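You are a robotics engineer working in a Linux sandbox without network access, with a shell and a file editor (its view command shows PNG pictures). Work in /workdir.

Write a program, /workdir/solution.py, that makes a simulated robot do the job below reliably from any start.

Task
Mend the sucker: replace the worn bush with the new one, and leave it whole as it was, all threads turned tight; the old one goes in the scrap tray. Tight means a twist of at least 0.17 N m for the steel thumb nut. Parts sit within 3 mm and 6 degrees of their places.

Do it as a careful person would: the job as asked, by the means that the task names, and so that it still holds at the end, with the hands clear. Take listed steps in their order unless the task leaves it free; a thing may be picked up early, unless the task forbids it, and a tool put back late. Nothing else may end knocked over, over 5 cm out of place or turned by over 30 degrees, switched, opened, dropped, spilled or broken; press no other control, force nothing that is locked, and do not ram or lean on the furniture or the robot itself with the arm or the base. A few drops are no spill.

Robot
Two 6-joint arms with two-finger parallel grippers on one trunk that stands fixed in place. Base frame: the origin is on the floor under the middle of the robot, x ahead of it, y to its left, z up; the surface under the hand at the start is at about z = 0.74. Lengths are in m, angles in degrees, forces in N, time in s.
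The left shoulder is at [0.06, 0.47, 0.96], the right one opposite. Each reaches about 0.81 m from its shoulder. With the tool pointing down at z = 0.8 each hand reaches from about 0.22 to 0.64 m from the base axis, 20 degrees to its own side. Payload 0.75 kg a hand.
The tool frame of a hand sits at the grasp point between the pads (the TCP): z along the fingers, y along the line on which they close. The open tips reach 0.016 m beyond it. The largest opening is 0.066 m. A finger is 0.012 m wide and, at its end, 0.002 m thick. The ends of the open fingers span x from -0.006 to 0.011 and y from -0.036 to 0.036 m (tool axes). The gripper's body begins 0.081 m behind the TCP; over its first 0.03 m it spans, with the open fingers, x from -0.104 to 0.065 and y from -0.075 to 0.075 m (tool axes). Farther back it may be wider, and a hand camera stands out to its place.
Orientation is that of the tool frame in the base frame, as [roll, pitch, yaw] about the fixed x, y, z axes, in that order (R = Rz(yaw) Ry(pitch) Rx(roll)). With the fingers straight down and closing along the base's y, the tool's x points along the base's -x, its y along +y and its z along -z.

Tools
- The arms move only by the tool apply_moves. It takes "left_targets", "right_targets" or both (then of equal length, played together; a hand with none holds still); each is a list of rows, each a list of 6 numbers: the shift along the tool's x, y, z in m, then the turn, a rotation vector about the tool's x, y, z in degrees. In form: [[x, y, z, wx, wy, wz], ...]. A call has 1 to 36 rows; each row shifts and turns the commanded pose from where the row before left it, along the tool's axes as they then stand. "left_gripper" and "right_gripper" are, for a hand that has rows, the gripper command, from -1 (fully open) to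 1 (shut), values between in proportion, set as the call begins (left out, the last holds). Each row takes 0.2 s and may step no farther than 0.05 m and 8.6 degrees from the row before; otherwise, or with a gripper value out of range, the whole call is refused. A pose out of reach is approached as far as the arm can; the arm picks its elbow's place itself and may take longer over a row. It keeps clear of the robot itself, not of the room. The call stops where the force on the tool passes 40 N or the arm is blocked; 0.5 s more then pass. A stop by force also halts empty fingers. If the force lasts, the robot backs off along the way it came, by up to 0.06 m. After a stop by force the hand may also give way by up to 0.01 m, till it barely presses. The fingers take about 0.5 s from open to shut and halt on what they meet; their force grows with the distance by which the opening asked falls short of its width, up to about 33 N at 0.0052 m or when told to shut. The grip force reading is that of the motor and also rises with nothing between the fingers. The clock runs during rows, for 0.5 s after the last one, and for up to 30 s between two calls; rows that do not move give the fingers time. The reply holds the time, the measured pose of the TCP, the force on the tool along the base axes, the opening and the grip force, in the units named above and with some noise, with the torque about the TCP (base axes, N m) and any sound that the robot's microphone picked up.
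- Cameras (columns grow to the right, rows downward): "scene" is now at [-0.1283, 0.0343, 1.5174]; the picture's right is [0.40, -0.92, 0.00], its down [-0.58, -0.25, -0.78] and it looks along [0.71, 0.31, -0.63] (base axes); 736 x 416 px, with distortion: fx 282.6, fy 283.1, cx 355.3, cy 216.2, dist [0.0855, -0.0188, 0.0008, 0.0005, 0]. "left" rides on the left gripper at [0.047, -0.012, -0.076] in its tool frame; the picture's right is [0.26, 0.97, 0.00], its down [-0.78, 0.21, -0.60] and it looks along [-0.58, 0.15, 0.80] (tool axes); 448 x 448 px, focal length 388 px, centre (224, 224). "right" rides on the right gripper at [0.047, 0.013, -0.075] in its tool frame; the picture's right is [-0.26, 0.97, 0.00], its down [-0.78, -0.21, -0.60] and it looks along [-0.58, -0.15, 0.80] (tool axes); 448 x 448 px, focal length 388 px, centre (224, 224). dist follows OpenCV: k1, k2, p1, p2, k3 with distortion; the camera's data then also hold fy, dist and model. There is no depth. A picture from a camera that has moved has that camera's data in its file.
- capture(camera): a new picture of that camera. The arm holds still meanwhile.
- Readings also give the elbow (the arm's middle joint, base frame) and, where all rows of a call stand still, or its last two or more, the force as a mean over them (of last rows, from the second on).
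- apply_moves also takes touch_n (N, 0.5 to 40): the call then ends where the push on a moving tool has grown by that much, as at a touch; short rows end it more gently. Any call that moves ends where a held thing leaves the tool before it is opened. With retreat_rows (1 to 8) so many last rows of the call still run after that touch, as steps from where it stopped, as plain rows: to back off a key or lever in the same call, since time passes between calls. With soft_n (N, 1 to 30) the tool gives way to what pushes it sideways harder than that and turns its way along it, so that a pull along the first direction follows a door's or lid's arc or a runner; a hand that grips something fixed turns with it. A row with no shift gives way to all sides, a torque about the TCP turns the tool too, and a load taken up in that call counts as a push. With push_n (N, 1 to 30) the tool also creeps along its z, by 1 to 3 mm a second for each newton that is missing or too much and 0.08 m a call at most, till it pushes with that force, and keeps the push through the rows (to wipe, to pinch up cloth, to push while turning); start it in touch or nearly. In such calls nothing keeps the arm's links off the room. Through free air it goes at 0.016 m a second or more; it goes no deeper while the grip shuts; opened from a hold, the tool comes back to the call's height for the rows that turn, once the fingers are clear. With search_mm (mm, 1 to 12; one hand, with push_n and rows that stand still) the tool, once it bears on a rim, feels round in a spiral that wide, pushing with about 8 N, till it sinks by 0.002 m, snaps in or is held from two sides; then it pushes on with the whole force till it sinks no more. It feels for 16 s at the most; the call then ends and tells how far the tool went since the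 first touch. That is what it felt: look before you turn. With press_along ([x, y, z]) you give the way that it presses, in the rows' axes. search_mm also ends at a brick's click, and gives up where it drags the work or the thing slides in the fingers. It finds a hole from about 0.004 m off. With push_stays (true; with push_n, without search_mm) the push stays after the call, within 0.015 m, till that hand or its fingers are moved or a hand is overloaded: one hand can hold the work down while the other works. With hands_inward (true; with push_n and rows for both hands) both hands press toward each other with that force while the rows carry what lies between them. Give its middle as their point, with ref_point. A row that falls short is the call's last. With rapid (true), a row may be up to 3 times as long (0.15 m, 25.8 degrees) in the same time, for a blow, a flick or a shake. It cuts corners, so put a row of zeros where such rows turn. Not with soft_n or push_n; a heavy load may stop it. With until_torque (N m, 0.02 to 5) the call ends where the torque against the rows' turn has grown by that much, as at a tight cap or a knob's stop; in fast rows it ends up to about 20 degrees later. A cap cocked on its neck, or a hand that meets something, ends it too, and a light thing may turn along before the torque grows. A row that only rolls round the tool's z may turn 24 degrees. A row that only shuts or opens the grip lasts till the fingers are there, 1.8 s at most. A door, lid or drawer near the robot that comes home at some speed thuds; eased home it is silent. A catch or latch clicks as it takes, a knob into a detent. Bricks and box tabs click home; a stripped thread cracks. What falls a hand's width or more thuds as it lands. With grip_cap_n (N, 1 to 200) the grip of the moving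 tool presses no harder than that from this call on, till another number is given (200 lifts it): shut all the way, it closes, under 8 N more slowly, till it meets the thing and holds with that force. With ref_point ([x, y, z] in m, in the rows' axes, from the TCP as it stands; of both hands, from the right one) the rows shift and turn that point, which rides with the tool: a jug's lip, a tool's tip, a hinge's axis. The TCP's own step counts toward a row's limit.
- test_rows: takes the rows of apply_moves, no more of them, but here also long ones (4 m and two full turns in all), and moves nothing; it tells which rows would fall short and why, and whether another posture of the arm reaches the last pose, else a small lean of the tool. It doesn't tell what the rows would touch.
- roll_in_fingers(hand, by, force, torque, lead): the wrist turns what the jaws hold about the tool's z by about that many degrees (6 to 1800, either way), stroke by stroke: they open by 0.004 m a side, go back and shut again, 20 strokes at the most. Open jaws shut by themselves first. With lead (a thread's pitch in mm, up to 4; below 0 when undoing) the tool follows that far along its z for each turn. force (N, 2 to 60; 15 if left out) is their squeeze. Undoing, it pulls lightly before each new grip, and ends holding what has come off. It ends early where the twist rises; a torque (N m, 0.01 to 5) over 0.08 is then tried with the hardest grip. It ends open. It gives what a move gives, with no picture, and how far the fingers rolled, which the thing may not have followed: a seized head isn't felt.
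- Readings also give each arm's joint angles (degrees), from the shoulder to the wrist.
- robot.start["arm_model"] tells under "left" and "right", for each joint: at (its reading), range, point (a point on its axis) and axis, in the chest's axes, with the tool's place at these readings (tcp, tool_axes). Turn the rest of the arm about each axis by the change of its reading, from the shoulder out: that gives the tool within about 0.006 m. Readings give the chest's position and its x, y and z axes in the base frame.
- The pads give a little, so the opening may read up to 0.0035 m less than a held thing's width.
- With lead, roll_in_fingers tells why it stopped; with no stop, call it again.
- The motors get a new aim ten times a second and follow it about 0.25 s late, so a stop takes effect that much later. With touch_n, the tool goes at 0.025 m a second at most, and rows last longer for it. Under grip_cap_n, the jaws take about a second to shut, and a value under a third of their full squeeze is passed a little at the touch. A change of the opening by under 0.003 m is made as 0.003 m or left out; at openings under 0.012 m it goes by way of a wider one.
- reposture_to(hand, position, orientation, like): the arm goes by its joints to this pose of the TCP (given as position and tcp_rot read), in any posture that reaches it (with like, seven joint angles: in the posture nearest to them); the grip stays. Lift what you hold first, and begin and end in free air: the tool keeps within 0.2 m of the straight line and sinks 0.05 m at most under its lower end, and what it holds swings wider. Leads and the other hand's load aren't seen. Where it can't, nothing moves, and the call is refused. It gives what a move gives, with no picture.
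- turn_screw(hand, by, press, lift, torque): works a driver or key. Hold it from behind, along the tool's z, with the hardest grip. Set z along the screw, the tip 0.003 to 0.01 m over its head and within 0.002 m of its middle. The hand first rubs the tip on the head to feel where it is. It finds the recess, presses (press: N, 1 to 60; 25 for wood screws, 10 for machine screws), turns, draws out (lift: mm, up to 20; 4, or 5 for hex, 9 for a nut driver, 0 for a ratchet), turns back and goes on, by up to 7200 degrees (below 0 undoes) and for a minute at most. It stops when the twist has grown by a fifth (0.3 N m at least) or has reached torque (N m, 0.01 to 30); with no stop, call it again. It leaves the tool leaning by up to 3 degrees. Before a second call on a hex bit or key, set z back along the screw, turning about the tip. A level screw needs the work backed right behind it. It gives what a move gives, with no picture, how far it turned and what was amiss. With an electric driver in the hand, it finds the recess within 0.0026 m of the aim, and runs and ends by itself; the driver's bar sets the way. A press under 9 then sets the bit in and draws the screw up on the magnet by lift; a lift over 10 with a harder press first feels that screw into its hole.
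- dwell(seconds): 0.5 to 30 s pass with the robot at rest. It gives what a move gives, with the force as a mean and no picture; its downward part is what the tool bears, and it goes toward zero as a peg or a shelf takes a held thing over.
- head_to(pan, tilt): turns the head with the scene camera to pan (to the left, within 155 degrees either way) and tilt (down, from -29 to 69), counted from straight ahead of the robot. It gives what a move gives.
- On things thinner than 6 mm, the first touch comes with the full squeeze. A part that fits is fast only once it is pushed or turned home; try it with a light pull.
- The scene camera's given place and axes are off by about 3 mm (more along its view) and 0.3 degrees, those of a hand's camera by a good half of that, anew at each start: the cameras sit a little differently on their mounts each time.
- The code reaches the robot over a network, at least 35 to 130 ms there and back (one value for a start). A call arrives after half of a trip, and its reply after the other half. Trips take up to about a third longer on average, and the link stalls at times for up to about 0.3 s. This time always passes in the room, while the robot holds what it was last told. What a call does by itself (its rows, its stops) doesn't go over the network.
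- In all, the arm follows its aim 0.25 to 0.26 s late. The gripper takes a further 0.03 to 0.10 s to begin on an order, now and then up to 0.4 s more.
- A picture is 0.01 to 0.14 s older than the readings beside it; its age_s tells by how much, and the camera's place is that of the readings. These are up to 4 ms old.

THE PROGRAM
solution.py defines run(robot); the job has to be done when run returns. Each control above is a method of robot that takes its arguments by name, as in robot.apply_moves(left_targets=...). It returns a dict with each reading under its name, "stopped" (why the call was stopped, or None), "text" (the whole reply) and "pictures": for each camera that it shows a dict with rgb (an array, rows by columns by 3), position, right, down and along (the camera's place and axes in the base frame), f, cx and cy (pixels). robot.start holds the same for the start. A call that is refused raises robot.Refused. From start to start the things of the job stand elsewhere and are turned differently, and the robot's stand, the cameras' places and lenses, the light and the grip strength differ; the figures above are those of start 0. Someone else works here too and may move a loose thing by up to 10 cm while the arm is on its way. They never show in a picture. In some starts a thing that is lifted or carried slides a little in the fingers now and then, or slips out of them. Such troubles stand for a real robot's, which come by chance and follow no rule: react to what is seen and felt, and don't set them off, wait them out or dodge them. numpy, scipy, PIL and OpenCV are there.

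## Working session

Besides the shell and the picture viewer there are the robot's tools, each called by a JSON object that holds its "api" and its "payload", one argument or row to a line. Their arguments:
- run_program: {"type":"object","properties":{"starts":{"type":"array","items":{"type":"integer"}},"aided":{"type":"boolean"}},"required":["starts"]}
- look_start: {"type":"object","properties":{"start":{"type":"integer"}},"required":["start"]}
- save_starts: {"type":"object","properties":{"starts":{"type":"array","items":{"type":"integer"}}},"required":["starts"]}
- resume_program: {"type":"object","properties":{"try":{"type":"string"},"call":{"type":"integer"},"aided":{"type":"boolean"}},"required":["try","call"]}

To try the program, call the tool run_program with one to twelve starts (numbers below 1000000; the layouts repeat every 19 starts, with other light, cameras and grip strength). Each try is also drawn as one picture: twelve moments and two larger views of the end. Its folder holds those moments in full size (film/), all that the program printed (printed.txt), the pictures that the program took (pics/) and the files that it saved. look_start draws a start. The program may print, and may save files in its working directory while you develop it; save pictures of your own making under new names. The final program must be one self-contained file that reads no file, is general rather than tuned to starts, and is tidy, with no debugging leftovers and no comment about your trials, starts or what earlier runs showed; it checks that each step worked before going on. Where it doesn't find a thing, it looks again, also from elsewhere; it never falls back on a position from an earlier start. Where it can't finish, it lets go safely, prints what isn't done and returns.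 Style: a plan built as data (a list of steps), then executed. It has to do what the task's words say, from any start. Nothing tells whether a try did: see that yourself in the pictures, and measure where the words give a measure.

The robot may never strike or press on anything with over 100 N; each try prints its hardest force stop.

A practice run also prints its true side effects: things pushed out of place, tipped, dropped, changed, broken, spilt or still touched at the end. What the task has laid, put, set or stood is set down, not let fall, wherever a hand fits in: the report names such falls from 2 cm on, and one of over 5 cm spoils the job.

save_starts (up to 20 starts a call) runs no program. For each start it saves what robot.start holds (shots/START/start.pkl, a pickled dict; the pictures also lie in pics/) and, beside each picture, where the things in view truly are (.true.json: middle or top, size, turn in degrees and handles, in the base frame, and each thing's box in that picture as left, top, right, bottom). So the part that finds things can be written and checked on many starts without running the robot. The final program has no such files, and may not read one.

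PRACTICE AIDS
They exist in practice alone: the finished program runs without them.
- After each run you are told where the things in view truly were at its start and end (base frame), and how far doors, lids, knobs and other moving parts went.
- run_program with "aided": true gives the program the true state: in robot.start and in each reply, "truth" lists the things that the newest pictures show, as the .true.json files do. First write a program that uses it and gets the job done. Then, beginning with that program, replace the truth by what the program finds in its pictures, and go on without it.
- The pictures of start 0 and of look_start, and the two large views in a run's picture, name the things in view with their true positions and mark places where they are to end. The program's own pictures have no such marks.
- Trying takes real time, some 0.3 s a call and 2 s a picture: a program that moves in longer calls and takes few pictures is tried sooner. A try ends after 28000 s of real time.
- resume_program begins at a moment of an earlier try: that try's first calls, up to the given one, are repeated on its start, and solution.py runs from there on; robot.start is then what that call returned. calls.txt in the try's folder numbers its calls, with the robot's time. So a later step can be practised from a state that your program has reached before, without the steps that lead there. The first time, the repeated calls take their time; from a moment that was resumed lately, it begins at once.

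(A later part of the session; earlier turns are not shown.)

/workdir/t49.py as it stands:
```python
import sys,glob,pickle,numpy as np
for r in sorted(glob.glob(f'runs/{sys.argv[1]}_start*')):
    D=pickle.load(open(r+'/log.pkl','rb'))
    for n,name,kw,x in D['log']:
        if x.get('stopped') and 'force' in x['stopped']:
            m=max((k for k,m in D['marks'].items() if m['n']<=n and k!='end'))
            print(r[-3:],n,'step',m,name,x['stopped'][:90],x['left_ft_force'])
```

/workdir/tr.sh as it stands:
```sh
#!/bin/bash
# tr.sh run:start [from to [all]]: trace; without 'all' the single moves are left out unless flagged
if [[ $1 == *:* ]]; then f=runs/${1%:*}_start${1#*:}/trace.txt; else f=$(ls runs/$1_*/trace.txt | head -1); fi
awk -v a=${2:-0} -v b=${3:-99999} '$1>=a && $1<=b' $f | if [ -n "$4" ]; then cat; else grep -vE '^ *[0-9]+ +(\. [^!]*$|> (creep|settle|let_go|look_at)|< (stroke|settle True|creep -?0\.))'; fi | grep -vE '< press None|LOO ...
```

```bash
cd /workdir && ./tr.sh 082:236 416 424 all | cut -c1-200;  ./tr.sh 082:236 458 490 all | cut -c1-200; ./tr.sh 082:248 530 543 all | cut -c1-200
```

```text
416 pads [45.3 -0.4 78.3] hd -85 lag [0.2 0.3 0.1 -0.1 -0.1 0.4] eff 2.0 w 32.8 g 0 F [17 -14 -2] Tz 0.0 tw 0.02 
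417 pads [45.4 -0.2 78.6] hd -56 lag [0.1 0.4 -0.2 -0.2 0 -1] eff 3.0 w 22.2 g 33 F [-8 7 0] Tz -0.03 tw -0.12 
417 < stroke 30 0 rise 6.0
418 pads [45.4 -0.1 78.6] hd -55 lag [0.1 0.3 -0.1 -0.1 -0.1 -0.6] eff 2.5 w 22.2 g 33 F [6 -6 0] Tz -0.03 tw -0.07 
419 > draw_off second nut 1
419 > creep @[45 -0.3 99.1] force=2.50 stride=4 wiggle=0 near=2
420 foot [45.1 -0.6 74.4] hd -55 lag [0 0.9 0.7 -0.1 -0.1 0] eff 6.5 w 22.2 g 33 F [-14 11 -13] Tz 0.04 tw 0.02 
422 foot [44.8 -0.4 76.9] hd -55 lag [0 0 -0.1 0 0 -0] eff 0.2 w 22.2 g 33 F [16 -12 1] Tz -0.03 tw 0.02 
422 < creep 5.70
422 > creep @[45 -0.3 90.6] force=1 near=1.50
423 foot [44.8 -0.3 76.8] hd -55 lag [0 -0.8 -0.7 0.1 0 -0] eff -6.1 w 22.2 g 33 F [18 -14 8] Tz -0.02 tw 0.02 
424 foot [44.8 -0.2 76.8] hd -55 lag [0 -1.3 -0.6 0.1 -0.3 0] eff -9.8 w 22.2 g 33 F [14 -12 10] Tz -0.01 tw 0.01 
458 < sight 0.63/316 corr [-0.2 -0.1 0.5] [0.1 0.1 0.1]
458 < locate second nut True 0.54/111 foot [-92.7 -174.3 -0] mid [-92.7 -174.3] tilt 0.2 
458 == 8 @call 458 clock 581.5
458 ##### take_off plate
458 > reach_for plate 0
459 pads [-0.7 -0.7 94.5] hd -90 lag [0.1 -1 -0.5 -0.5 0.4 0.2] eff -7.8 w 53.2 g 0 F [2 -1 4] Tz -0.07 tw -0.02 
460 < sight 0.66/321 corr [-0.1 -0.1 -0.2] [-0.1 -0.2 0]
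460 < locate plate True 0.83/148 foot [0.1 0.1 60.3] mid [0.1 0.1] tilt 0.2 
461 pads [-0.6 -0.7 73] hd -90 lag [0.1 -1.3 0 -0.5 0.1 0.1] eff -10.1 w 53.2 g 0 F [2 -2 5] Tz -0.09 tw -0.03 
462 < sight 0.57/324 corr [0.3 0 -0.1] [0 -0.3 0.1]
462 < locate plate True 0.78/146 foot [0.2 0.2 60.3] mid [0.2 0.2] tilt 0.4 
462 > creep @[-1 0.2 77.9] force=3 near=1
463 pads [0.3 -1 68.4] hd -89 lag [0.1 -1.1 0 -0.2 0.2 0] eff -8.7 w 53.2 g 0 F [-3 1 4] Tz -0.1 tw -0.03 
464 pads [0.3 -1.1 65.5] hd -89 lag [0.2 -1 -0.1 -0.3 0.4 0.1] eff -8.1 w 53.2 g 0 F [-5 3 4] Tz -0.09 tw -0.02 
464 < creep -0.25
464 > settle @[-1 0.2 77.9]
465 pads [0.5 0.1 65.4] hd -89 lag [0 -1.2 0.3 0.1 -0.3 0.1] eff -9.4 w 37.2 g 33 F [13 -7 8] Tz -0.14 tw -0.01 
466 > draw_off plate
466 > creep @[-0.7 0 139.4] force=12 stride=4 wiggle=1.50 near=2
467 foot [0.8 0.1 61.9] hd -90 lag [-0.1 1 0.4 -0.6 0.1 0.4] eff 7.9 w 37.2 g 33 F [-1 0 -7] Tz 0.04 tw 0.05 
468 foot [0.8 0.2 63.5] hd -89 lag [-0.2 1.9 0.6 -0.7 0.3 -1.9] eff 14.7 w 37.2 g 33 F [19 -11 -11] Tz -0.28 tw -0.23 
469 foot [0.8 0.2 65.5] hd -89 lag [-0.4 2.8 0.8 -0.9 0.8 0.5] eff 21.7 w 37.2 g 33 F [24 -13 -16] Tz -0.04 tw 0.13 
471 foot [0.3 -0.2 65.3] hd -89 lag [0 0 0 0 0.1 0] eff 0.0 w 37.2 g 33 F [-2 1 -3] Tz 0.09 tw 0.04 
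472 foot [0.4 -0.5 65.4] hd -90 lag [0 0 -0.1 0 0.3 0.8] eff 0.2 w 37.2 g 33 F [-3 1 -2] Tz 0.12 tw 0.09 
472 < creep 56.63
472 > creep @[-0.7 0 139.4] force=12 stride=4 wiggle=1.50 near=2
473 foot [0.7 -0.5 64.5] hd -90 lag [-0.1 1.2 0.4 -0.4 0.1 0.9] eff 9.1 w 37.2 g 33 F [15 -8 -7] Tz 0.09 tw 0.16 
474 foot [1.2 0.4 68.7] hd -89 lag [-0.3 2.2 0.8 -0.8 0.7 -1.1] eff 17.0 w 37.2 g 33 F [2 1 -12] Tz -0.12 tw -0.09 
475 foot [1.2 0.1 70.7] hd -89 lag [-0.4 2.5 0.7 -0.2 0.6 0.6] eff 19.6 w 37.2 g 33 F [24 -14 -12] Tz 0.0 tw 0.20 
477 foot [0.8 -0.3 70.5] hd -89 lag [0 0 0.1 0.1 0 -0.1] eff -0.3 w 37.2 g 33 F [-3 2 -3] Tz 0.12 tw 0.05 
478 foot [0.4 -0.5 70.3] hd -90 lag [0 0 0 -0.1 0.2 0.6] eff 0.2 w 37.2 g 33 F [-3 2 -4] Tz 0.21 tw 0.14 
478 < creep 51.74
478 > creep @[-0.7 0 139.4] force=12 stride=4 wiggle=1.50 near=2
479 foot [0.8 -0.5 69.9] hd -90 lag [-0.1 1.1 0.5 -0.6 0 0.9] eff 8.3 w 37.2 g 33 F [2 -1 -9] Tz 0.18 tw 0.16 
480 foot [1.2 0.4 74.4] hd -89 lag [-0.3 2.3 0.6 -0.8 1 -1.1] eff 17.6 w 37.2 g 33 F [16 -8 -11] Tz -0.3 tw -0.13 
481 foot [1.2 0.4 74.4] hd -89 lag [-0.5 2.8 0.5 -0.1 0.6 0.4] eff 21.5 w 37.2 g 33 F [30 -17 -12] Tz 0.08 tw 0.21 
482 foot [1.2 0.3 74.4] hd -89 lag [-0.5 3.2 0.8 -0.6 0.7 -2.5] eff 25.2 w 37.2 g 33 F [18 -8 -16] Tz -0.29 tw -0.22 
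484 foot [0.7 0.2 74.9] hd -89 lag [0 0 0 -0.1 0.1 0.1] eff -0.0 w 37.2 g 33 F [-2 2 -3] Tz 0.1 tw 0.05 
485 foot [1.1 -0.5 74.9] hd -88 lag [0.1 -0.1 0.1 -0.1 0 -0.3] eff -0.6 w 37.2 g 33 F [13 -8 -1] Tz -0.06 tw 0.01 
485 < creep 47.08
485 > creep @[-0.7 0 139.4] force=12 stride=4 wiggle=1.50 near=2
486 foot [1.1 -0.4 75] hd -89 lag [-0.1 1.2 0.5 -0.6 0.1 0.6] eff 9.0 w 37.2 g 33 F [2 -1 -7] Tz 0.04 tw 0.10 
487 foot [6.6 3.9 92.6] hd -88 lag [-0.2 1.1 0.6 -0.4 0.2 -0.4] eff 8.7 w 37.2 g 33 F [11 -7 -8] Tz -0.17 tw -0.01 
488 foot [6 2.2 98.1] hd -90 lag [-0.1 1.2 0.2 0 0 0.3] eff 9.5 w 37.2 g 33 F [4 -2 -8] Tz 0.11 tw 0.11 
489 foot [3.7 2 106.2] hd -88 lag [-0.1 0.7 0.6 0.2 -0.6 -0.4] eff 5.1 w 37.2 g 32 F [22 -14 -4] Tz 0.02 tw 0.04 
490 foot [1.5 0.9 109.1] hd -91 lag [-0.1 0.7 0.7 0.2 -0.2 -0.1] eff 5.7 w 37.2 g 33 F [4 -2 -7] Tz 0.08 tw 0.07 
530 foot [-0.3 -1.4 41.8] hd -46 lag [0.1 -0.8 -0.8 0.2 -1.3 0.6] eff -6.8 w 31.8 g 33 F [21 -14 2] Tz 0.08 tw 0.09 
531 foot [-1 -1.3 42] hd -33 lag [0.2 -1.1 -1.4 -0.4 -0.8 -0.9] eff -9.2 w 31.8 g 33 F [18 -12 6] Tz -0.1 tw -0.16 
532 foot [-1 -1.6 41.7] hd -45 lag [0.2 -1.6 -1.5 0.3 -0.9 1.7] eff -13.4 w 31.8 g 33 F [19 -12 11] Tz 0.12 tw 0.21 
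533 foot [-0.9 -1.8 42.3] hd -33 lag [0.3 -2.2 -1.5 -0.2 -1.4 -1.4] eff -18.1 w 31.8 g 33 F [12 -8 11] Tz -0.15 tw -0.22 
534 foot [-1.1 -1.8 41.9] hd -46 lag [0.2 -2.6 -1.8 0.4 -1.3 1.7] eff -20.9 w 31.8 g 33 F [1 -3 13] Tz 0.2 tw 0.26 
535 foot [-1.3 -1.9 42] hd -34 lag [0.3 -3 -2 -0.2 -1.3 -2.5] eff -24.2 w 31.8 g 33 F [9 -6 19] Tz -0.3 tw -0.41 
536 foot [-1.3 -1.9 41.5] hd -45 lag [0.1 -3.3 -2.3 0.6 -1.3 2.7] eff -27.1 w 31.8 g 33 F [11 -9 22] Tz 0.32 tw 0.44 
537 foot [-1.7 -1.5 41.5] hd -35 lag [0.2 -3.7 -2.5 -0.1 -1.3 -3.5] eff -30.1 w 31.8 g 33 F [18 -12 26] Tz -0.38 tw -0.53 
538 foot [-1.4 -1.9 41.4] hd -44 lag [0.2 -4 -2.9 0.7 -1.1 3.8] eff -32.9 w 31.8 g 33 F [16 -11 30] Tz 0.5 tw 0.65 
539 foot [-2.1 -1.6 41.4] hd -35 lag [0.4 -4.3 -3.1 -0.6 -1.2 -3.4] eff -35.3 w 31.8 g 33 F [14 -7 31] Tz -0.36 tw -0.54 
541 foot [-2.1 -2.6 42.1] hd -39 lag [0 0 -0.1 -0.1 0.1 0.2] eff 0.1 w 31.6 g 33 F [-4 3 -3] Tz 0.04 tw 0.03 
542 foot [-1.7 -2.4 42.5] hd -33 lag [0 0 -0.1 -0.1 0.1 -1.2] eff -0.1 w 31.6 g 34 F [6 -4 -0] Tz -0.07 tw -0.14 
542 < creep 6.45
543 < see_held new bush 0.65/150 moved [1.1 0.1 0.1] [0 -4.6 0] foot [-0.2 0.4 42] tilt 3.9 
543 < sight 0.66/298 corr [0.5 -0.1 -0.5] [0 0 0.2]
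543 > let_go 81.00
```

{"api": "run_program", "payload": {
  "starts": [256,257,259,260,261,262,263,264,265,266,267,268]
}}

```text
start 256: the program ran to its end; ended at 1436 s after 1009 calls; force stops 0; side effects: none; picture: runs/083_start256/film.png
truly, at the start (base frame, m): sucker piston middle [0.58, 0.255, 0.802], turned -45.0 degrees; new bush middle [0.372, 0.324, 0.755], turned 66.0 degrees; blue cover plate middle [0.58, 0.255, 0.804], turned -45.0 degrees; white spacer ring middle [0.58, 0.255, 0.832], turned -45.0 degrees; steel thumb nut middle [0.548, 0.286, 0.814], turned -45.0 degrees; steel thumb nut middle [0.612, 0.223, 0.814], turned -45.0 degrees; red sucker cup middle [0.58, 0.255, 0.847], turned -45.0 degrees; worn bush middle [0.58, 0.255, 0.793], turned -45.0 degrees; scrap tray top [0.587, -0.134, 0.744], turned -56.0 degrees; scrap tray middle [0.587, -0.134, 0.752], turned -56.0 degrees
truly, at the end (base frame, m): sucker piston middle [0.58, 0.255, 0.802], turned -44.0 degrees; new bush middle [0.58, 0.255, 0.793], turned 86.0 degrees; blue cover plate middle [0.579, 0.255, 0.804], turned -45.0 degrees; white spacer ring middle [0.58, 0.255, 0.832], turned -45.0 degrees; steel thumb nut middle [0.548, 0.286, 0.814], turned -78.0 degrees; steel thumb nut middle [0.612, 0.223, 0.814], turned -59.0 degrees; red sucker cup middle [0.58, 0.255, 0.847], turned -44.0 degrees; worn bush middle [0.593, -0.133, 0.759], turned -111.0 degrees; scrap tray top [0.587, -0.134, 0.744], turned -56.0 degrees; scrap tray middle [0.587, -0.134, 0.752], turned -56.0 degrees
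The sucker is mended, and the worn bush is in the scrap tray.

calls 1009 pictures 122 real 1372 clock 1435.5

start 257: the program ran to its end; ended at 1387 s after 1036 calls; force stops 1, the hardest at 40 N; side effects: none; picture: runs/083_start257/film.png
truly, at the start (base frame, m): sucker piston middle [0.54, 0.17, 0.802], turned -90.0 degrees; new bush middle [0.644, 0.201, 0.755], turned 26.0 degrees; blue cover plate middle [0.54, 0.17, 0.804], turned -90.0 degrees; white spacer ring middle [0.54, 0.17, 0.832], turned -90.0 degrees; steel thumb nut middle [0.54, 0.215, 0.814], turned -90.0 degrees; steel thumb nut middle [0.54, 0.125, 0.814], turned -90.0 degrees; red sucker cup middle [0.54, 0.17, 0.847], turned -90.0 degrees; worn bush middle [0.54, 0.17, 0.793], turned -90.0 degrees; scrap tray top [0.27, -0.11, 0.744], turned -101.0 degrees; scrap tray middle [0.27, -0.11, 0.752], turned -101.0 degrees
truly, at the end (base frame, m): sucker piston middle [0.54, 0.17, 0.802], turned -90.0 degrees; new bush middle [0.54, 0.17, 0.793], turned -2.0 degrees; blue cover plate middle [0.541, 0.17, 0.804], turned -90.0 degrees; white spacer ring middle [0.539, 0.17, 0.832], turned -88.0 degrees; steel thumb nut middle [0.54, 0.215, 0.814], turned -127.0 degrees; steel thumb nut middle [0.54, 0.125, 0.814], turned -75.0 degrees; red sucker cup middle [0.54, 0.17, 0.847], turned -90.0 degrees; worn bush middle [0.27, -0.108, 0.759], turned -117.0 degrees; scrap tray top [0.27, -0.11, 0.744], turned -101.0 degrees; scrap tray middle [0.27, -0.11, 0.752], turned -101.0 degrees
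The sucker is mended, and the worn bush is in the scrap tray.

calls 1036 pictures 120 real 1349 clock 1387.2

start 259: the program ran to its end; ended at 1483 s after 1140 calls; force stops 3, the hardest at 40 N; side effects: none; picture: runs/083_start259/film.png
truly, at the start (base frame, m): sucker piston middle [0.54, 0.12, 0.802], turned -90.0 degrees; new bush middle [0.555, 0.252, 0.755], turned 111.0 degrees; blue cover plate middle [0.54, 0.12, 0.804], turned -90.0 degrees; white spacer ring middle [0.54, 0.12, 0.832], turned -90.0 degrees; steel thumb nut middle [0.54, 0.165, 0.814], turned -90.0 degrees; steel thumb nut middle [0.54, 0.075, 0.814], turned -90.0 degrees; red sucker cup middle [0.54, 0.12, 0.847], turned -90.0 degrees; worn bush middle [0.54, 0.12, 0.793], turned -90.0 degrees; scrap tray top [0.27, -0.16, 0.744], turned -101.0 degrees; scrap tray middle [0.27, -0.16, 0.752], turned -101.0 degrees
truly, at the end (base frame, m): sucker piston middle [0.54, 0.12, 0.802], turned -97.0 degrees; new bush middle [0.54, 0.12, 0.793], turned 106.0 degrees; blue cover plate middle [0.539, 0.12, 0.804], turned -90.0 degrees; white spacer ring middle [0.54, 0.12, 0.832], turned -82.0 degrees; steel thumb nut middle [0.54, 0.165, 0.814], turned -123.0 degrees; steel thumb nut middle [0.54, 0.075, 0.814], turned -105.0 degrees; red sucker cup middle [0.54, 0.12, 0.847], turned -90.0 degrees; worn bush middle [0.271, -0.161, 0.759], turned -110.0 degrees; scrap tray top [0.27, -0.16, 0.744], turned -101.0 degrees; scrap tray middle [0.27, -0.16, 0.752], turned -101.0 degrees
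The sucker is mended, and the worn bush is in the scrap tray.

calls 1140 pictures 123 real 1373 clock 1483.2

start 260: the program ran to its end; ended at 1450 s after 1085 calls; force stops 2, the hardest at 40 N; side effects: none; picture: runs/083_start260/film.png
truly, at the start (base frame, m): new bush middle [0.492, 0.171, 0.755], turned -142.0 degrees; blue cover plate middle [0.59, 0.22, 0.804], turned -90.0 degrees; steel thumb nut middle [0.59, 0.265, 0.814], turned -90.0 degrees; steel thumb nut middle [0.59, 0.175, 0.814], turned -90.0 degrees; red sucker cup middle [0.59, 0.22, 0.847], turned -90.0 degrees; scrap tray top [0.32, -0.06, 0.744], turned -101.0 degrees; scrap tray middle [0.32, -0.06, 0.752], turned -101.0 degrees
truly, at the end (base frame, m): sucker piston middle [0.591, 0.219, 0.803], turned -84.0 degrees; new bush middle [0.59, 0.219, 0.793], turned -138.0 degrees; blue cover plate middle [0.59, 0.22, 0.804], turned -90.0 degrees; white spacer ring middle [0.591, 0.219, 0.832], turned -93.0 degrees; steel thumb nut middle [0.59, 0.265, 0.814], turned -157.0 degrees; steel thumb nut middle [0.59, 0.175, 0.814], turned -86.0 degrees; red sucker cup middle [0.591, 0.219, 0.848], turned -88.0 degrees; worn bush middle [0.32, -0.06, 0.759], turned -112.0 degrees; scrap tray top [0.32, -0.06, 0.744], turned -101.0 degrees; scrap tray middle [0.32, -0.06, 0.752], turned -101.0 degrees
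[888] screw on first nut: the fingers have come off the first nut
The sucker is mended, and the worn bush is in the scrap tray.

calls 1085 pictures 118 real 1410 clock 1449.9

start 261: the program ran to its end; ended at 1195 s after 935 calls; force stops 0; side effects: none; picture: runs/083_start261/film.png
truly, at the start (base frame, m): sucker piston middle [0.509, 0.255, 0.802], turned -45.0 degrees; new bush middle [0.331, 0.201, 0.755], turned -157.0 degrees; blue cover plate middle [0.509, 0.255, 0.804], turned -45.0 degrees; white spacer ring middle [0.509, 0.255, 0.832], turned -45.0 degrees; steel thumb nut middle [0.477, 0.286, 0.814], turned -45.0 degrees; steel thumb nut middle [0.541, 0.223, 0.814], turned -45.0 degrees; red sucker cup middle [0.509, 0.255, 0.847], turned -45.0 degrees; worn bush middle [0.509, 0.255, 0.793], turned -45.0 degrees; scrap tray top [0.516, -0.134, 0.744], turned -56.0 degrees; scrap tray middle [0.516, -0.134, 0.752], turned -56.0 degrees
truly, at the end (base frame, m): sucker piston middle [0.509, 0.255, 0.802], turned -42.0 degrees; new bush middle [0.509, 0.255, 0.793], turned -133.0 degrees; blue cover plate middle [0.51, 0.254, 0.804], turned -45.0 degrees; white spacer ring middle [0.509, 0.255, 0.832], turned -45.0 degrees; steel thumb nut middle [0.477, 0.286, 0.814], turned -79.0 degrees; steel thumb nut middle [0.541, 0.223, 0.814], turned -72.0 degrees; red sucker cup middle [0.509, 0.255, 0.847], turned -42.0 degrees; worn bush middle [0.519, -0.138, 0.759], turned -99.0 degrees; scrap tray top [0.516, -0.134, 0.744], turned -56.0 degrees; scrap tray middle [0.516, -0.134, 0.752], turned -56.0 degrees; leaflet middle [0.726, 0.406, 0.873], turned -46.0 degrees
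The sucker is mended, and the worn bush is in the scrap tray.

calls 935 pictures 110 real 1127 clock 1195.5

start 262: the program ran to its end; ended at 1433 s after 1085 calls; force stops 0; side effects: none; picture: runs/083_start262/film.png
truly, at the start (base frame, m): new bush middle [0.605, 0.106, 0.755], turned -56.0 degrees; blue cover plate middle [0.54, 0.17, 0.804], turned -90.0 degrees; white spacer ring middle [0.54, 0.17, 0.832], turned -90.0 degrees; steel thumb nut middle [0.54, 0.215, 0.814], turned -90.0 degrees; steel thumb nut middle [0.54, 0.125, 0.814], turned -90.0 degrees; red sucker cup middle [0.54, 0.17, 0.847], turned -90.0 degrees; worn bush middle [0.54, 0.17, 0.793], turned -90.0 degrees; scrap tray top [0.27, -0.11, 0.744], turned -101.0 degrees; scrap tray middle [0.27, -0.11, 0.752], turned -101.0 degrees
truly, at the end (base frame, m): sucker piston middle [0.54, 0.17, 0.802], turned -85.0 degrees; new bush middle [0.54, 0.169, 0.793], turned -78.0 degrees; blue cover plate middle [0.54, 0.169, 0.804], turned -91.0 degrees; white spacer ring middle [0.54, 0.17, 0.832], turned -106.0 degrees; steel thumb nut middle [0.54, 0.215, 0.814], turned -127.0 degrees; steel thumb nut middle [0.54, 0.125, 0.814], turned -79.0 degrees; red sucker cup middle [0.54, 0.17, 0.847], turned -89.0 degrees; worn bush middle [0.277, -0.116, 0.759], turned -119.0 degrees; scrap tray top [0.27, -0.11, 0.744], turned -101.0 degrees; scrap tray middle [0.27, -0.11, 0.752], turned -101.0 degrees
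[439] scrap worn bush: the part has left the fingers
The sucker is mended, and the worn bush is in the scrap tray.

calls 1085 pictures 122 real 1374 clock 1432.8

start 263: the program ran to its end; ended at 1640 s after 1191 calls; force stops 3, the hardest at 40 N; side effects: none; picture: runs/083_start263/film.png
truly, at the start (base frame, m): sucker piston middle [0.54, 0.12, 0.802], turned -90.0 degrees; new bush middle [0.457, 0.131, 0.755], turned 26.0 degrees; blue cover plate middle [0.54, 0.12, 0.804], turned -90.0 degrees; white spacer ring middle [0.54, 0.12, 0.832], turned -90.0 degrees; steel thumb nut middle [0.54, 0.165, 0.814], turned -90.0 degrees; steel thumb nut middle [0.54, 0.075, 0.814], turned -90.0 degrees; red sucker cup middle [0.54, 0.12, 0.847], turned -90.0 degrees; worn bush middle [0.54, 0.12, 0.793], turned -90.0 degrees; scrap tray top [0.27, -0.16, 0.744], turned -101.0 degrees; scrap tray middle [0.27, -0.16, 0.752], turned -101.0 degrees
truly, at the end (base frame, m): sucker piston middle [0.54, 0.119, 0.802], turned -91.0 degrees; new bush middle [0.54, 0.119, 0.793], turned 37.0 degrees; blue cover plate middle [0.54, 0.12, 0.804], turned -90.0 degrees; white spacer ring middle [0.54, 0.119, 0.832], turned -85.0 degrees; steel thumb nut middle [0.54, 0.165, 0.814], turned -77.0 degrees; steel thumb nut middle [0.54, 0.075, 0.814], turned -106.0 degrees; red sucker cup middle [0.54, 0.119, 0.847], turned -93.0 degrees; worn bush middle [0.265, -0.16, 0.759], turned -121.0 degrees; scrap tray top [0.27, -0.16, 0.744], turned -101.0 degrees; scrap tray middle [0.27, -0.16, 0.752], turned -101.0 degrees
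[624] put on plate: the part has left the fingers
The sucker is mended, and the worn bush is in the scrap tray.

calls 1191 pictures 124 real 1557 clock 1640.0

start 264: the program ran to its end; ended at 1383 s after 883 calls; force stops 6, the hardest at 67 N; side effects: none; picture: runs/083_start264/film.png
truly, at the start (base frame, m): sucker piston middle [0.54, 0.17, 0.802], turned -90.0 degrees; new bush middle [0.621, 0.075, 0.755], turned 72.0 degrees; blue cover plate middle [0.54, 0.17, 0.804], turned -90.0 degrees; white spacer ring middle [0.54, 0.17, 0.832], turned -90.0 degrees; steel thumb nut middle [0.54, 0.215, 0.814], turned -90.0 degrees; steel thumb nut middle [0.54, 0.125, 0.814], turned -90.0 degrees; red sucker cup middle [0.54, 0.17, 0.847], turned -90.0 degrees; worn bush middle [0.54, 0.17, 0.793], turned -90.0 degrees; scrap tray top [0.487, 0.043, 0.744], turned -56.0 degrees; scrap tray middle [0.487, 0.043, 0.752], turned -56.0 degrees
truly, at the end (base frame, m): sucker piston middle [0.541, 0.169, 0.803], turned -90.0 degrees; new bush middle [0.54, 0.169, 0.793], turned 109.0 degrees; blue cover plate middle [0.54, 0.17, 0.804], turned -90.0 degrees; white spacer ring middle [0.457, 0.297, 0.746], turned -82.0 degrees; steel thumb nut middle [0.54, 0.125, 0.814], turned -94.0 degrees; red sucker cup middle [0.432, 0.235, 0.748], turned -90.0 degrees; worn bush middle [0.492, 0.039, 0.759], turned -93.0 degrees; scrap tray top [0.487, 0.043, 0.744], turned -56.0 degrees; scrap tray middle [0.487, 0.043, 0.752], turned -56.0 degrees
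[256] unscrew first nut: the part has left the fingers
[442] scrap worn bush: the part has left the fingers
[806] screw on first nut: the left hand was stopped on its way
[815] screw on first nut: the left hand was stopped on its way
[833] screw on first nut: the left hand was stopped on its way
[870] screw on first nut: the fingers could not be put round the first nut
[879] screw on first nut: the left hand was stopped on its way
Not done: screw on first nut, tighten second nut, tighten first nut, put on ring, snap on cup, stand clear

calls 883 pictures 124 real 1332 clock 1382.7

start 265: the program ran to its end; ended at 1413 s after 1085 calls; force stops 0; side effects: none; picture: runs/083_start265/film.png
truly, at the start (base frame, m): sucker piston middle [0.54, 0.17, 0.802], turned -90.0 degrees; new bush middle [0.609, 0.305, 0.755], turned 20.0 degrees; blue cover plate middle [0.54, 0.17, 0.804], turned -90.0 degrees; white spacer ring middle [0.54, 0.17, 0.832], turned -90.0 degrees; steel thumb nut middle [0.54, 0.215, 0.814], turned -90.0 degrees; steel thumb nut middle [0.54, 0.125, 0.814], turned -90.0 degrees; red sucker cup middle [0.54, 0.17, 0.847], turned -90.0 degrees; worn bush middle [0.54, 0.17, 0.793], turned -90.0 degrees; scrap tray top [0.27, -0.11, 0.744], turned -101.0 degrees; scrap tray middle [0.27, -0.11, 0.752], turned -101.0 degrees
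truly, at the end (base frame, m): sucker piston middle [0.54, 0.17, 0.803], turned -90.0 degrees; new bush middle [0.541, 0.169, 0.793], turned -2.0 degrees; blue cover plate middle [0.54, 0.169, 0.804], turned -90.0 degrees; white spacer ring middle [0.54, 0.17, 0.832], turned -90.0 degrees; steel thumb nut middle [0.54, 0.215, 0.814], turned -132.0 degrees; steel thumb nut middle [0.54, 0.125, 0.814], turned -58.0 degrees; red sucker cup middle [0.54, 0.17, 0.847], turned -89.0 degrees; worn bush middle [0.271, -0.109, 0.759], turned -118.0 degrees; scrap tray top [0.27, -0.11, 0.744], turned -101.0 degrees; scrap tray middle [0.27, -0.11, 0.752], turned -101.0 degrees
[491] put on new bush: the new bush does not go onto its pin
The sucker is mended, and the worn bush is in the scrap tray.

calls 1085 pictures 125 real 1411 clock 1413.3

start 266: the program ran to its end; ended at 1291 s after 1000 calls; force stops 0; side effects: none; picture: runs/083_start266/film.png
truly, at the start (base frame, m): sucker piston middle [0.509, 0.255, 0.802], turned -45.0 degrees; new bush middle [0.333, 0.271, 0.755], turned 20.0 degrees; blue cover plate middle [0.509, 0.255, 0.804], turned -45.0 degrees; white spacer ring middle [0.509, 0.255, 0.832], turned -45.0 degrees; steel thumb nut middle [0.477, 0.286, 0.814], turned -45.0 degrees; steel thumb nut middle [0.541, 0.223, 0.814], turned -45.0 degrees; red sucker cup middle [0.509, 0.255, 0.847], turned -45.0 degrees; worn bush middle [0.509, 0.255, 0.793], turned -45.0 degrees; scrap tray top [0.516, -0.134, 0.744], turned -56.0 degrees; scrap tray middle [0.516, -0.134, 0.752], turned -56.0 degrees
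truly, at the end (base frame, m): sucker piston middle [0.509, 0.255, 0.802], turned -35.0 degrees; new bush middle [0.51, 0.254, 0.793], turned 35.0 degrees; blue cover plate middle [0.51, 0.254, 0.804], turned -45.0 degrees; white spacer ring middle [0.509, 0.254, 0.832], turned -45.0 degrees; steel thumb nut middle [0.477, 0.286, 0.814], turned -81.0 degrees; steel thumb nut middle [0.541, 0.223, 0.814], turned -79.0 degrees; red sucker cup middle [0.509, 0.255, 0.847], turned -43.0 degrees; worn bush middle [0.507, -0.129, 0.759], turned -100.0 degrees; scrap tray top [0.516, -0.134, 0.744], turned -56.0 degrees; scrap tray middle [0.516, -0.134, 0.752], turned -56.0 degrees
The sucker is mended, and the worn bush is in the scrap tray.

calls 1000 pictures 123 real 1202 clock 1290.5

start 267: the program ran to its end; ended at 869 s after 552 calls; force stops 0; side effects: none; picture: runs/083_start267/film.png
truly, at the start (base frame, m): new bush middle [0.515, 0.053, 0.755], turned 96.0 degrees; blue cover plate middle [0.54, 0.17, 0.804], turned -90.0 degrees; steel thumb nut middle [0.54, 0.215, 0.814], turned -90.0 degrees; steel thumb nut middle [0.54, 0.125, 0.814], turned -90.0 degrees; red sucker cup middle [0.54, 0.17, 0.847], turned -90.0 degrees; worn bush middle [0.54, 0.17, 0.793], turned -90.0 degrees; scrap tray top [0.27, -0.11, 0.744], turned -101.0 degrees; scrap tray middle [0.27, -0.11, 0.752], turned -101.0 degrees
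truly, at the end (base frame, m): sucker piston middle [0.299, 0.25, 0.786], turned -106.0 degrees; new bush middle [0.515, 0.053, 0.755], turned 96.0 degrees; blue cover plate middle [0.379, 0.391, 0.744], turned -15.0 degrees; white spacer ring middle [0.452, 0.301, 0.746], turned -82.0 degrees; steel thumb nut middle [0.37, 0.266, 0.746], turned -69.0 degrees; steel thumb nut middle [0.397, 0.175, 0.746], turned -57.0 degrees; red sucker cup middle [0.432, 0.237, 0.748], turned -89.0 degrees; worn bush middle [0.299, 0.25, 0.767], turned -83.0 degrees; scrap tray top [0.27, -0.11, 0.744], turned -101.0 degrees; scrap tray middle [0.27, -0.11, 0.752], turned -101.0 degrees
[443] scrap worn bush: the part has left the fingers
[501] scrap worn bush: something is in the way of the worn bush
[509] scrap worn bush: something is in the way of the worn bush
[521] scrap worn bush: something is in the way of the worn bush
[530] scrap worn bush: something is in the way of the worn bush
Not done: scrap worn bush, press piston, put on new bush, put on plate, screw on second nut, screw on first nut, tighten second nut, tighten first nut, put on ring, snap on cup, stand clear

calls 552 pictures 69 real 915 clock 868.7

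start 268: the program ran to its end; ended at 1269 s after 948 calls; force stops 0; side effects: none; picture: runs/083_start268/film.png
truly, at the start (base frame, m): sucker piston middle [0.509, 0.255, 0.802], turned -45.0 degrees; new bush middle [0.337, 0.218, 0.755], turned -172.0 degrees; blue cover plate middle [0.509, 0.255, 0.804], turned -45.0 degrees; white spacer ring middle [0.509, 0.255, 0.832], turned -45.0 degrees; steel thumb nut middle [0.477, 0.286, 0.814], turned -45.0 degrees; steel thumb nut middle [0.541, 0.223, 0.814], turned -45.0 degrees; red sucker cup middle [0.509, 0.255, 0.847], turned -45.0 degrees; worn bush middle [0.509, 0.255, 0.793], turned -45.0 degrees; scrap tray top [0.516, -0.134, 0.744], turned -56.0 degrees; scrap tray middle [0.516, -0.134, 0.752], turned -56.0 degrees
truly, at the end (base frame, m): sucker piston middle [0.509, 0.255, 0.802], turned -38.0 degrees; new bush middle [0.51, 0.255, 0.793], turned -159.0 degrees; blue cover plate middle [0.51, 0.254, 0.804], turned -45.0 degrees; white spacer ring middle [0.509, 0.255, 0.832], turned -44.0 degrees; steel thumb nut middle [0.477, 0.286, 0.814], turned -85.0 degrees; steel thumb nut middle [0.541, 0.223, 0.814], turned -78.0 degrees; red sucker cup middle [0.509, 0.255, 0.847], turned -44.0 degrees; worn bush middle [0.518, -0.137, 0.759], turned -99.0 degrees; scrap tray top [0.516, -0.134, 0.744], turned -56.0 degrees; scrap tray middle [0.516, -0.134, 0.752], turned -56.0 degrees; leaflet middle [0.746, 0.384, 0.873], turned -57.0 degrees
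The sucker is mended, and the worn bush is in the scrap tray.

calls 948 pictures 111 real 1196 clock 1268.7
```

```bash
cd /workdir; ./tr.sh 083:264 785 835 | grep -v "< sight\|look_at" | cut -c1-230 | head -50; python3 t49.py 083 | grep 264
```

```text
786 < scan first nut True 0.82/74 foot [-13.7 48.5 0.1] mid [-13.7 48.5] tilt 0.2 
788 < scan first nut True REST -180 0.62/44 foot [-13.6 48.8 1.3] mid [-13.6 48.7] tilt 0.4 
791 < scan first nut False REST -180 0.27/63 foot [-13.6 48.8 1.3] mid [-13.6 48.7] tilt 0.4 
791 < locate first nut False REST -180 0.06/91 foot [-13.6 48.8 1.3] mid [-13.6 48.7] tilt 0.4 
791 > search first nut 
791 < scan first nut False REST -180 0.51/41 foot [-13.6 48.8 1.3] mid [-13.6 48.7] tilt 0.4 
793 < scan first nut False REST -180 0.66/74 foot [-13.6 48.8 1.3] mid [-13.6 48.7] tilt 0.4 
795 < scan first nut True 0.65/124 foot [-13.5 49.2 -0] mid [-13.6 49.2] tilt 0.3 
797 < scan first nut False 0.74/43 foot [-13.5 49.2 -0] mid [-13.6 49.2] tilt 0.3 
797 < locate first nut True 0.73/43 foot [-13.5 49.1 -0.4] mid [-13.5 49.1] tilt 0.1 
799 < locate first nut False 0.00/0 foot [-13.5 49.1 -0.4] mid [-13.5 49.1] tilt 0.1 
802 < locate first nut True 0.58/65 foot [-13.7 49.2 -0.6] mid [-13.7 49.2] tilt 0.1 
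804 < locate first nut False 0.60/20 foot [-13.7 49.2 -0.6] mid [-13.7 49.2] tilt 0.1 
806 < reach_for RAISED Trouble the left hand was stopped on its way
806 < carry_to_pin RAISED Trouble the left hand was stopped on its way
806 STEP RAISED the left hand was stopped on its way
806 > recover
809 ##### screw_on first nut
809 > carry_to_pin first nut
809 < stance (-89.97,0)
809 > reach_for first nut 0
811 < locate first nut True 0.56/64 foot [-13.5 48.5 -0] mid [-13.5 48.5] tilt 0.2 
813 < locate first nut False 0.00/0 foot [-13.5 48.5 -0] mid [-13.5 48.5] tilt 0.2 
815 < reach_for RAISED Trouble the left hand was stopped on its way
815 < carry_to_pin RAISED Trouble the left hand was stopped on its way
815 STEP RAISED the left hand was stopped on its way
815 > recover
818 ##### screw_on first nut
818 > carry_to_pin first nut
818 < stance (-89.97,0)
818 > reach_for first nut 0
820 < locate first nut True 0.50/68 foot [-13.9 48.4 0.4] mid [-13.9 48.4] tilt 0.1 
822 < locate first nut False 0.00/0 foot [-13.9 48.4 0.4] mid [-13.9 48.4] tilt 0.1 
824 < locate first nut True 0.43/41 foot [-13.8 49.1 0.1] mid [-13.8 49.2] tilt 0.1 
826 < locate first nut False 0.00/0 foot [-13.8 49.1 0.1] mid [-13.8 49.2] tilt 0.1 
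829 < locate first nut True 0.56/65 foot [-14 48.9 -0.5] mid [-14 48.9] tilt 0.1 
831 < locate first nut False 0.00/0 foot [-14 48.9 -0.5] mid [-14 48.9] tilt 0.1 
833 < reach_for RAISED Trouble the left hand was stopped on its way
833 < carry_to_pin RAISED Trouble the left hand was stopped on its way
833 STEP RAISED the left hand was stopped on its way
833 > recover
264 27 step 1 apply_moves stopped in row 2 (left hand): the force on the tool passed its limit at 40 N (the readings [11.6, -6.1, 0.5]
264 33 step 1 apply_moves stopped in row 2 (left hand): the force on the tool passed its limit at 40 N (the readings [13.2, -6.3, 2.7]
264 805 step 14 apply_moves stopped in row 5 (left hand): the force on the tool passed its limit at 47 N (the readings [5.3, -2.6, 2.7]
264 814 step 14 apply_moves stopped in row 5 (left hand): the force on the tool passed its limit at 67 N (the readings [12.8, -7.6, -1.2]
264 832 step 14 apply_moves stopped in row 5 (left hand): the force on the tool passed its limit at 49 N (the readings [8.3, -4.9, -2.2]
264 878 step 14 apply_moves stopped in row 4 (left hand): the force on the tool passed its limit at 46 N (the readings [8.0, -5.0, 1.0]
```

```bash
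cd /workdir && ./tr.sh 083:267 425 502 all | grep -v "< stance\|look_at" | sed 's/lag \[[^]]*\]//' | cut -c1-170 | head -110
```

```text
425 pads [-1 -0.6 65.1] hd -40  eff -10.4 w 49.1 g 0 F [2 0 4] Tz -0.03 tw -0.00 
426 < sight 0.60/541 corr [0.3 -0.1 -0.3] [0.2 -0.1 -0]
426 < locate worn bush True 0.69/202 foot [-0.2 0.3 38] mid [-0.1 0.2] tilt 0.4 
426 > creep @[-0.5 -0.2 69.7] force=3 near=1
427 pads [-0.1 -0.3 60.8] hd -40  eff -9.9 w 49.1 g 0 F [3 -2 5] Tz -0.02 tw -0.03 
428 pads [-0.6 -0.8 57] hd -40  eff -9.8 w 49.1 g 0 F [-2 1 4] Tz -0.02 tw -0.04 
428 < creep -0.55
428 > settle @[-0.5 -0.2 69.7]
429 pads [-0.6 -0.9 56.6] hd -40  eff -9.5 w 33.2 g 33 F [-10 6 3] Tz 0.06 tw 0.02 
430 > draw_off worn bush
430 > creep @[-0.9 -1.3 152.8] force=30 stride=4 wiggle=8 near=2
431 foot [0.1 0.1 38.5] hd -48  eff 7.9 w 33.2 g 33 F [6 -4 -8] Tz -0.06 tw -0.02 
432 foot [4.4 6.3 54.4] hd -32  eff 7.1 w 34.0 g 0 F [3 -1 -5] Tz 0.01 tw -0.02 
433 foot [4.6 3.5 55.9] hd -47  eff 10.0 w 11.1 g 33 F [9 -7 -11] Tz 0.13 tw 0.12 
434 foot [2.3 3.8 56.7] hd -34  eff 18.2 w 11.1 g 33 F [17 -10 -16] Tz -0.2 tw -0.23 
435 foot [6.2 5.7 72.2] hd -48  eff 16.0 w 11.1 g 33 F [2 -2 -12] Tz 0.01 tw 0.04 
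436 foot [3.1 7.9 85.2] hd -32  eff 10.7 w 11.1 g 33 F [6 -4 -10] Tz 0.04 tw 0.01 
437 foot [3.7 2.8 88.1] hd -48  eff 11.8 w 11.1 g 33 F [5 -3 -12] Tz 0.0 tw -0.01 
438 foot [0.8 2.9 95.9] hd -33  eff 10.4 w 10.8 g 33 F [1 -2 -10] Tz 0.0 tw -0.04 
439 foot [-1.3 2.2 99.4] hd -47  eff 9.5 w 10.8 g 33 F [8 -4 -9] Tz 0.03 tw 0.06 
440 foot [-0.2 0.9 104.3] hd -32  eff 10.4 w 10.8 g 33 F [3 -2 -10] Tz -0.06 tw -0.06 
441 foot [-0.5 1.3 109.4] hd -48  eff 10.6 w 10.8 g 32 F [3 -1 -10] Tz -0.01 tw 0.00 
443 foot [-0.2 0.1 117.7] hd -33  eff 0.1 w 0.0 g 25 F [-6 5 -4] Tz 0.0 tw 0.01 
443 < creep RAISED Slip the part has left the fingers
443 < draw_off RAISED Slip the part has left the fingers
443 STEP RAISED the part has left the fingers
443 > recover
445 pads [-0.7 -0.2 136.5] hd -33  eff 0.6 w 15.1 g 0 F [12 -8 1] Tz -0.01 tw -0.01 
446 pads [-2.1 -2.8 145.2] hd -33  eff 7.6 w 15.1 g 0 F [3 -2 -6] Tz 0.01 tw 0.00 
446 > retrieve worn bush
447 pads [-7.7 -23.8 157.1] hd -33  eff -9.5 w 65.9 g 0 F [1 -1 4] Tz -0.01 tw -0.03 
448 < sight 0.70/734 corr [-0.4 -0.2 0.2] [-0.1 0.1 0]
448 < locate worn bush False 0.33/190 foot [0 0 106] mid [0 0] tilt 0.0 
449 pads [7.8 -22.4 157.1] hd 7  eff -8.4 w 65.9 g 0 F [2 -1 5] Tz 0.03 tw 0.01 
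450 < sight 0.67/712 corr [0.1 0.1 -0.4] [0 -0.1 -0.1]
450 < locate worn bush False 0.28/201 foot [0 0 106] mid [0 0] tilt 0.0 
451 pads [-21 -16.3 141.8] hd -73  eff 6.5 w 65.9 g 0 F [18 -12 1] Tz -0.01 tw -0.02 
452 < sight 0.72/608 corr [-0.2 0.2 0.4] [0.1 0 -0]
452 < locate worn bush False 0.32/206 foot [0 0 106] mid [0 0] tilt 0.0 
452 > search worn bush
454 pads [-25 -75.6 148.3] hd -33  eff -0.3 w 65.9 g 0 F [12 -8 -0] Tz 0.03 tw -0.01 
455 < sight 0.78/797 corr [0.5 -0.1 -0.2] [-0.1 0 0.1]
455 < scan worn bush True REST 67 0.58/235 foot [24.3 3.4 49.5] mid [24.8 3.5] tilt 1.5 
455 ##### scrap worn bush
455 > reach_for worn bush 12
456 pads [24.6 0.6 95.8] hd -72  eff -6.0 w 48.9 g 0 F [8 -5 3] Tz 0.0 tw -0.00 
457 < sight 0.69/292 corr [-0.3 0.6 -0.3] [0.1 0.2 -0]
457 < scan worn bush True REST 67 0.43/195 foot [24.6 2.9 51.4] mid [24.9 2.9] tilt 1.1 
458 pads [25.5 4 82.3] hd -72  eff -8.5 w 48.9 g 0 F [2 -1 4] Tz 0.02 tw 0.02 
459 < sight 0.65/216 corr [0.4 -0.1 0.6] [0 0.2 -0]
459 < locate worn bush True REST 67 0.43/159 foot [24.2 3 50.3] mid [24.7 3.2] tilt 1.6 
459 > creep @[26.6 3.8 81] force=3 near=1
460 pads [22.9 0.9 71.2] hd -72  eff -1.6 w 48.9 g 0 F [10 -8 1] Tz 0.02 tw 0.02 
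461 pads [21.1 -0.5 61.5] hd -72  eff 3.7 w 48.9 g 0 F [20 -13 -2] Tz 0.01 tw 0.01 
461 < creep -7.42
461 > settle @[26.6 3.8 81]
462 pads [21.7 -0.2 60.1] hd -72  eff 9.0 w 48.9 g 0 F [22 -15 -2] Tz 0.01 tw -0.00 
463 pads [21.7 -0.2 57.6] hd -72  eff 5.8 w 48.9 g 0 F [20 -14 -4] Tz 0.01 tw -0.00 
464 pads [23.7 2.4 57.4] hd -72  eff 6.1 w 48.9 g 0 F [21 -14 -4] Tz 0.0 tw -0.01 
465 pads [22.8 2.6 57.3] hd -72  eff 6.0 w 31.3 g 33 F [4 -4 0] Tz 0.01 tw 0.01 
466 > creep @[24.8 3.4 89.2] force=8 stride=8 near=6
467 foot [23.4 3.2 54.3] hd -72  eff 9.2 w 31.3 g 33 F [-2 2 -8] Tz -0.01 tw 0.01 
468 foot [25.1 7.1 70.6] hd -72  eff 11.7 w 31.3 g 33 F [5 -4 -10] Tz 0.0 tw 0.00 
468 < creep -0.29
469 < see_held worn bush 0.53/157 moved [-1 0 -1.2] [1.7 7.4 -1.8] foot [21.7 6.7 69.5] tilt 7.4 
469 < sight 0.61/148 corr [0.1 0.1 -0.1] [0 0.2 -0.1]
469 > park
469 < free_spot @[-68.7 -242.2 0]
469 > set_down @[-68.7 -242.2 0]
470 foot [-69.6 -242.7 11.6] hd -104  eff -12.0 w 31.3 g 33 F [2 -1 4] Tz -0.12 tw -0.04 
471 < see_held worn bush 0.53/194 moved [-0.2 -0.1 0.3] [0.1 -0.1 -0.1] foot [-69.8 -242.7 11.9] tilt 0.3 
471 > creep @[-68 -242.9 15.9] [4.18 0.5 19.57] force=3 stride=4
472 foot [-69.3 -242.9 6.7] hd -104  eff -8.7 w 31.3 g 33 F [1 -1 3] Tz -0.13 tw -0.06 
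473 foot [-69 -242.4 3] hd -104  eff -9.4 w 31.1 g 33 F [0 -1 7] Tz -0.1 tw -0.05 
474 foot [-68.3 -242.5 -0.9] hd -104  eff -8.7 w 30.8 g 33 F [-1 0 6] Tz -0.08 tw -0.04 
475 foot [-68.3 -242.2 -1.3] hd -104  eff -14.6 w 30.8 g 33 F [0 -1 13] Tz -0.1 tw -0.06 
476 foot [-68.2 -242 -1.5] hd -104  eff -13.2 w 30.5 g 33 F [-4 3 15] Tz -0.05 tw -0.04 
477 foot [-68 -241.7 -1.7] hd -104  eff -13.6 w 30.5 g 33 F [0 0 13] Tz -0.1 tw -0.06 
477 < creep 2.31
477 > let_go
479 pads [-66.8 -242.2 6.2] hd -104  eff -0.3 w 49.4 g 0 F [-2 2 -2] Tz -0.02 tw -0.02 
480 pads [-68.8 -245.4 31.1] hd -104  eff 9.6 w 49.4 g 0 F [-2 0 -10] Tz 0.05 tw 0.01 
481 < scan worn bush True REST 67 0.27/267 foot [-66.6 -238.3 -0.5] mid [-66.6 -238.3] tilt 0.1 
481 > reach_for worn bush 12
482 pads [-67.3 -238.2 53.2] hd -22  eff -9.4 w 49.4 g 0 F [2 -1 5] Tz -0.08 tw 0.00 
483 < locate worn bush False REST 67 0.25/258 foot [-66.6 -238.3 -0.5] mid [-66.6 -238.3] tilt 0.1 
483 > search worn bush 
483 < scan worn bush True REST 90 0.73/268 foot [-65.8 -244.5 -1.5] mid [-65.9 -244.5] tilt 0.2 
484 pads [-64.8 -245.3 51.3] hd -105  eff -7.4 w 49.4 g 0 F [1 -2 5] Tz 0.15 tw -0.00 
485 < scan worn bush True REST 90 0.72/269 foot [-65.3 -244.2 -1.7] mid [-65.3 -244.2] tilt 0.3 
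486 pads [-66.9 -245.2 20.7] hd -106  eff -5.0 w 49.4 g 0 F [-3 1 5] Tz 0.17 tw -0.02 
487 < locate worn bush True REST 90 0.71/265 foot [-65.4 -244.4 -1] mid [-65.4 -244.4] tilt 0.3 
487 > creep @[-57.1 -246.7 24.7] force=3 near=1
489 pads [-63.8 -248.2 16.4] hd -105  eff -7.8 w 49.4 g 0 F [-2 6 5] Tz 0.03 tw -0.04 
489 < creep 0.37
489 > settle @[-57.1 -246.7 24.7]
490 pads [-63.3 -246.3 16.4] hd -105  eff -8.0 w 49.4 g 0 F [-4 6 5] Tz 0.06 tw -0.00 
491 pads [-63.7 -244.9 16.8] hd -106  eff -7.7 w 49.4 g 0 F [0 2 2] Tz 0.05 tw 0.03 
492 pads [-63.9 -245 16.8] hd -106  eff -8.3 w 33.2 g 33 F [-2 6 4] Tz 0.01 tw 0.00 
493 > creep @[-56.1 -247.3 45.6] force=8 stride=8 near=6
494 foot [-69.6 -243.8 4.6] hd -107  eff 16.5 w 33.2 g 33 F [1 -1 -11] Tz 0.03 tw -0.03 
495 foot [-67.4 -240.3 14.3] hd -106  eff 16.6 w 33.2 g 33 F [2 -4 -10] Tz 0.14 tw -0.05 
495 < creep 4.74
496 < see_held worn bush 0.64/228 moved [-0.2 0.1 0.3] [0 1.3 0.1] foot [-67.9 -240.1 14.6] tilt 1.7 
496 > park
496 < free_spot @[-77.7 -242.2 0]
496 > set_down @[-77.7 -242.2 0]
497 foot [-78.1 -242.9 13.2] hd -104  eff -18.0 w 33.2 g 33 F [-6 3 12] Tz -0.02 tw 0.05 
498 < see_held worn bush 0.67/228 moved [0.1 0 -0] [0 -0.2 -0] foot [-77.9 -242.9 13.1] tilt 0.5 
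498 > creep @[-84.2 -241.3 30.4] [17.24 0.05 30.49] force=3 stride=4
```

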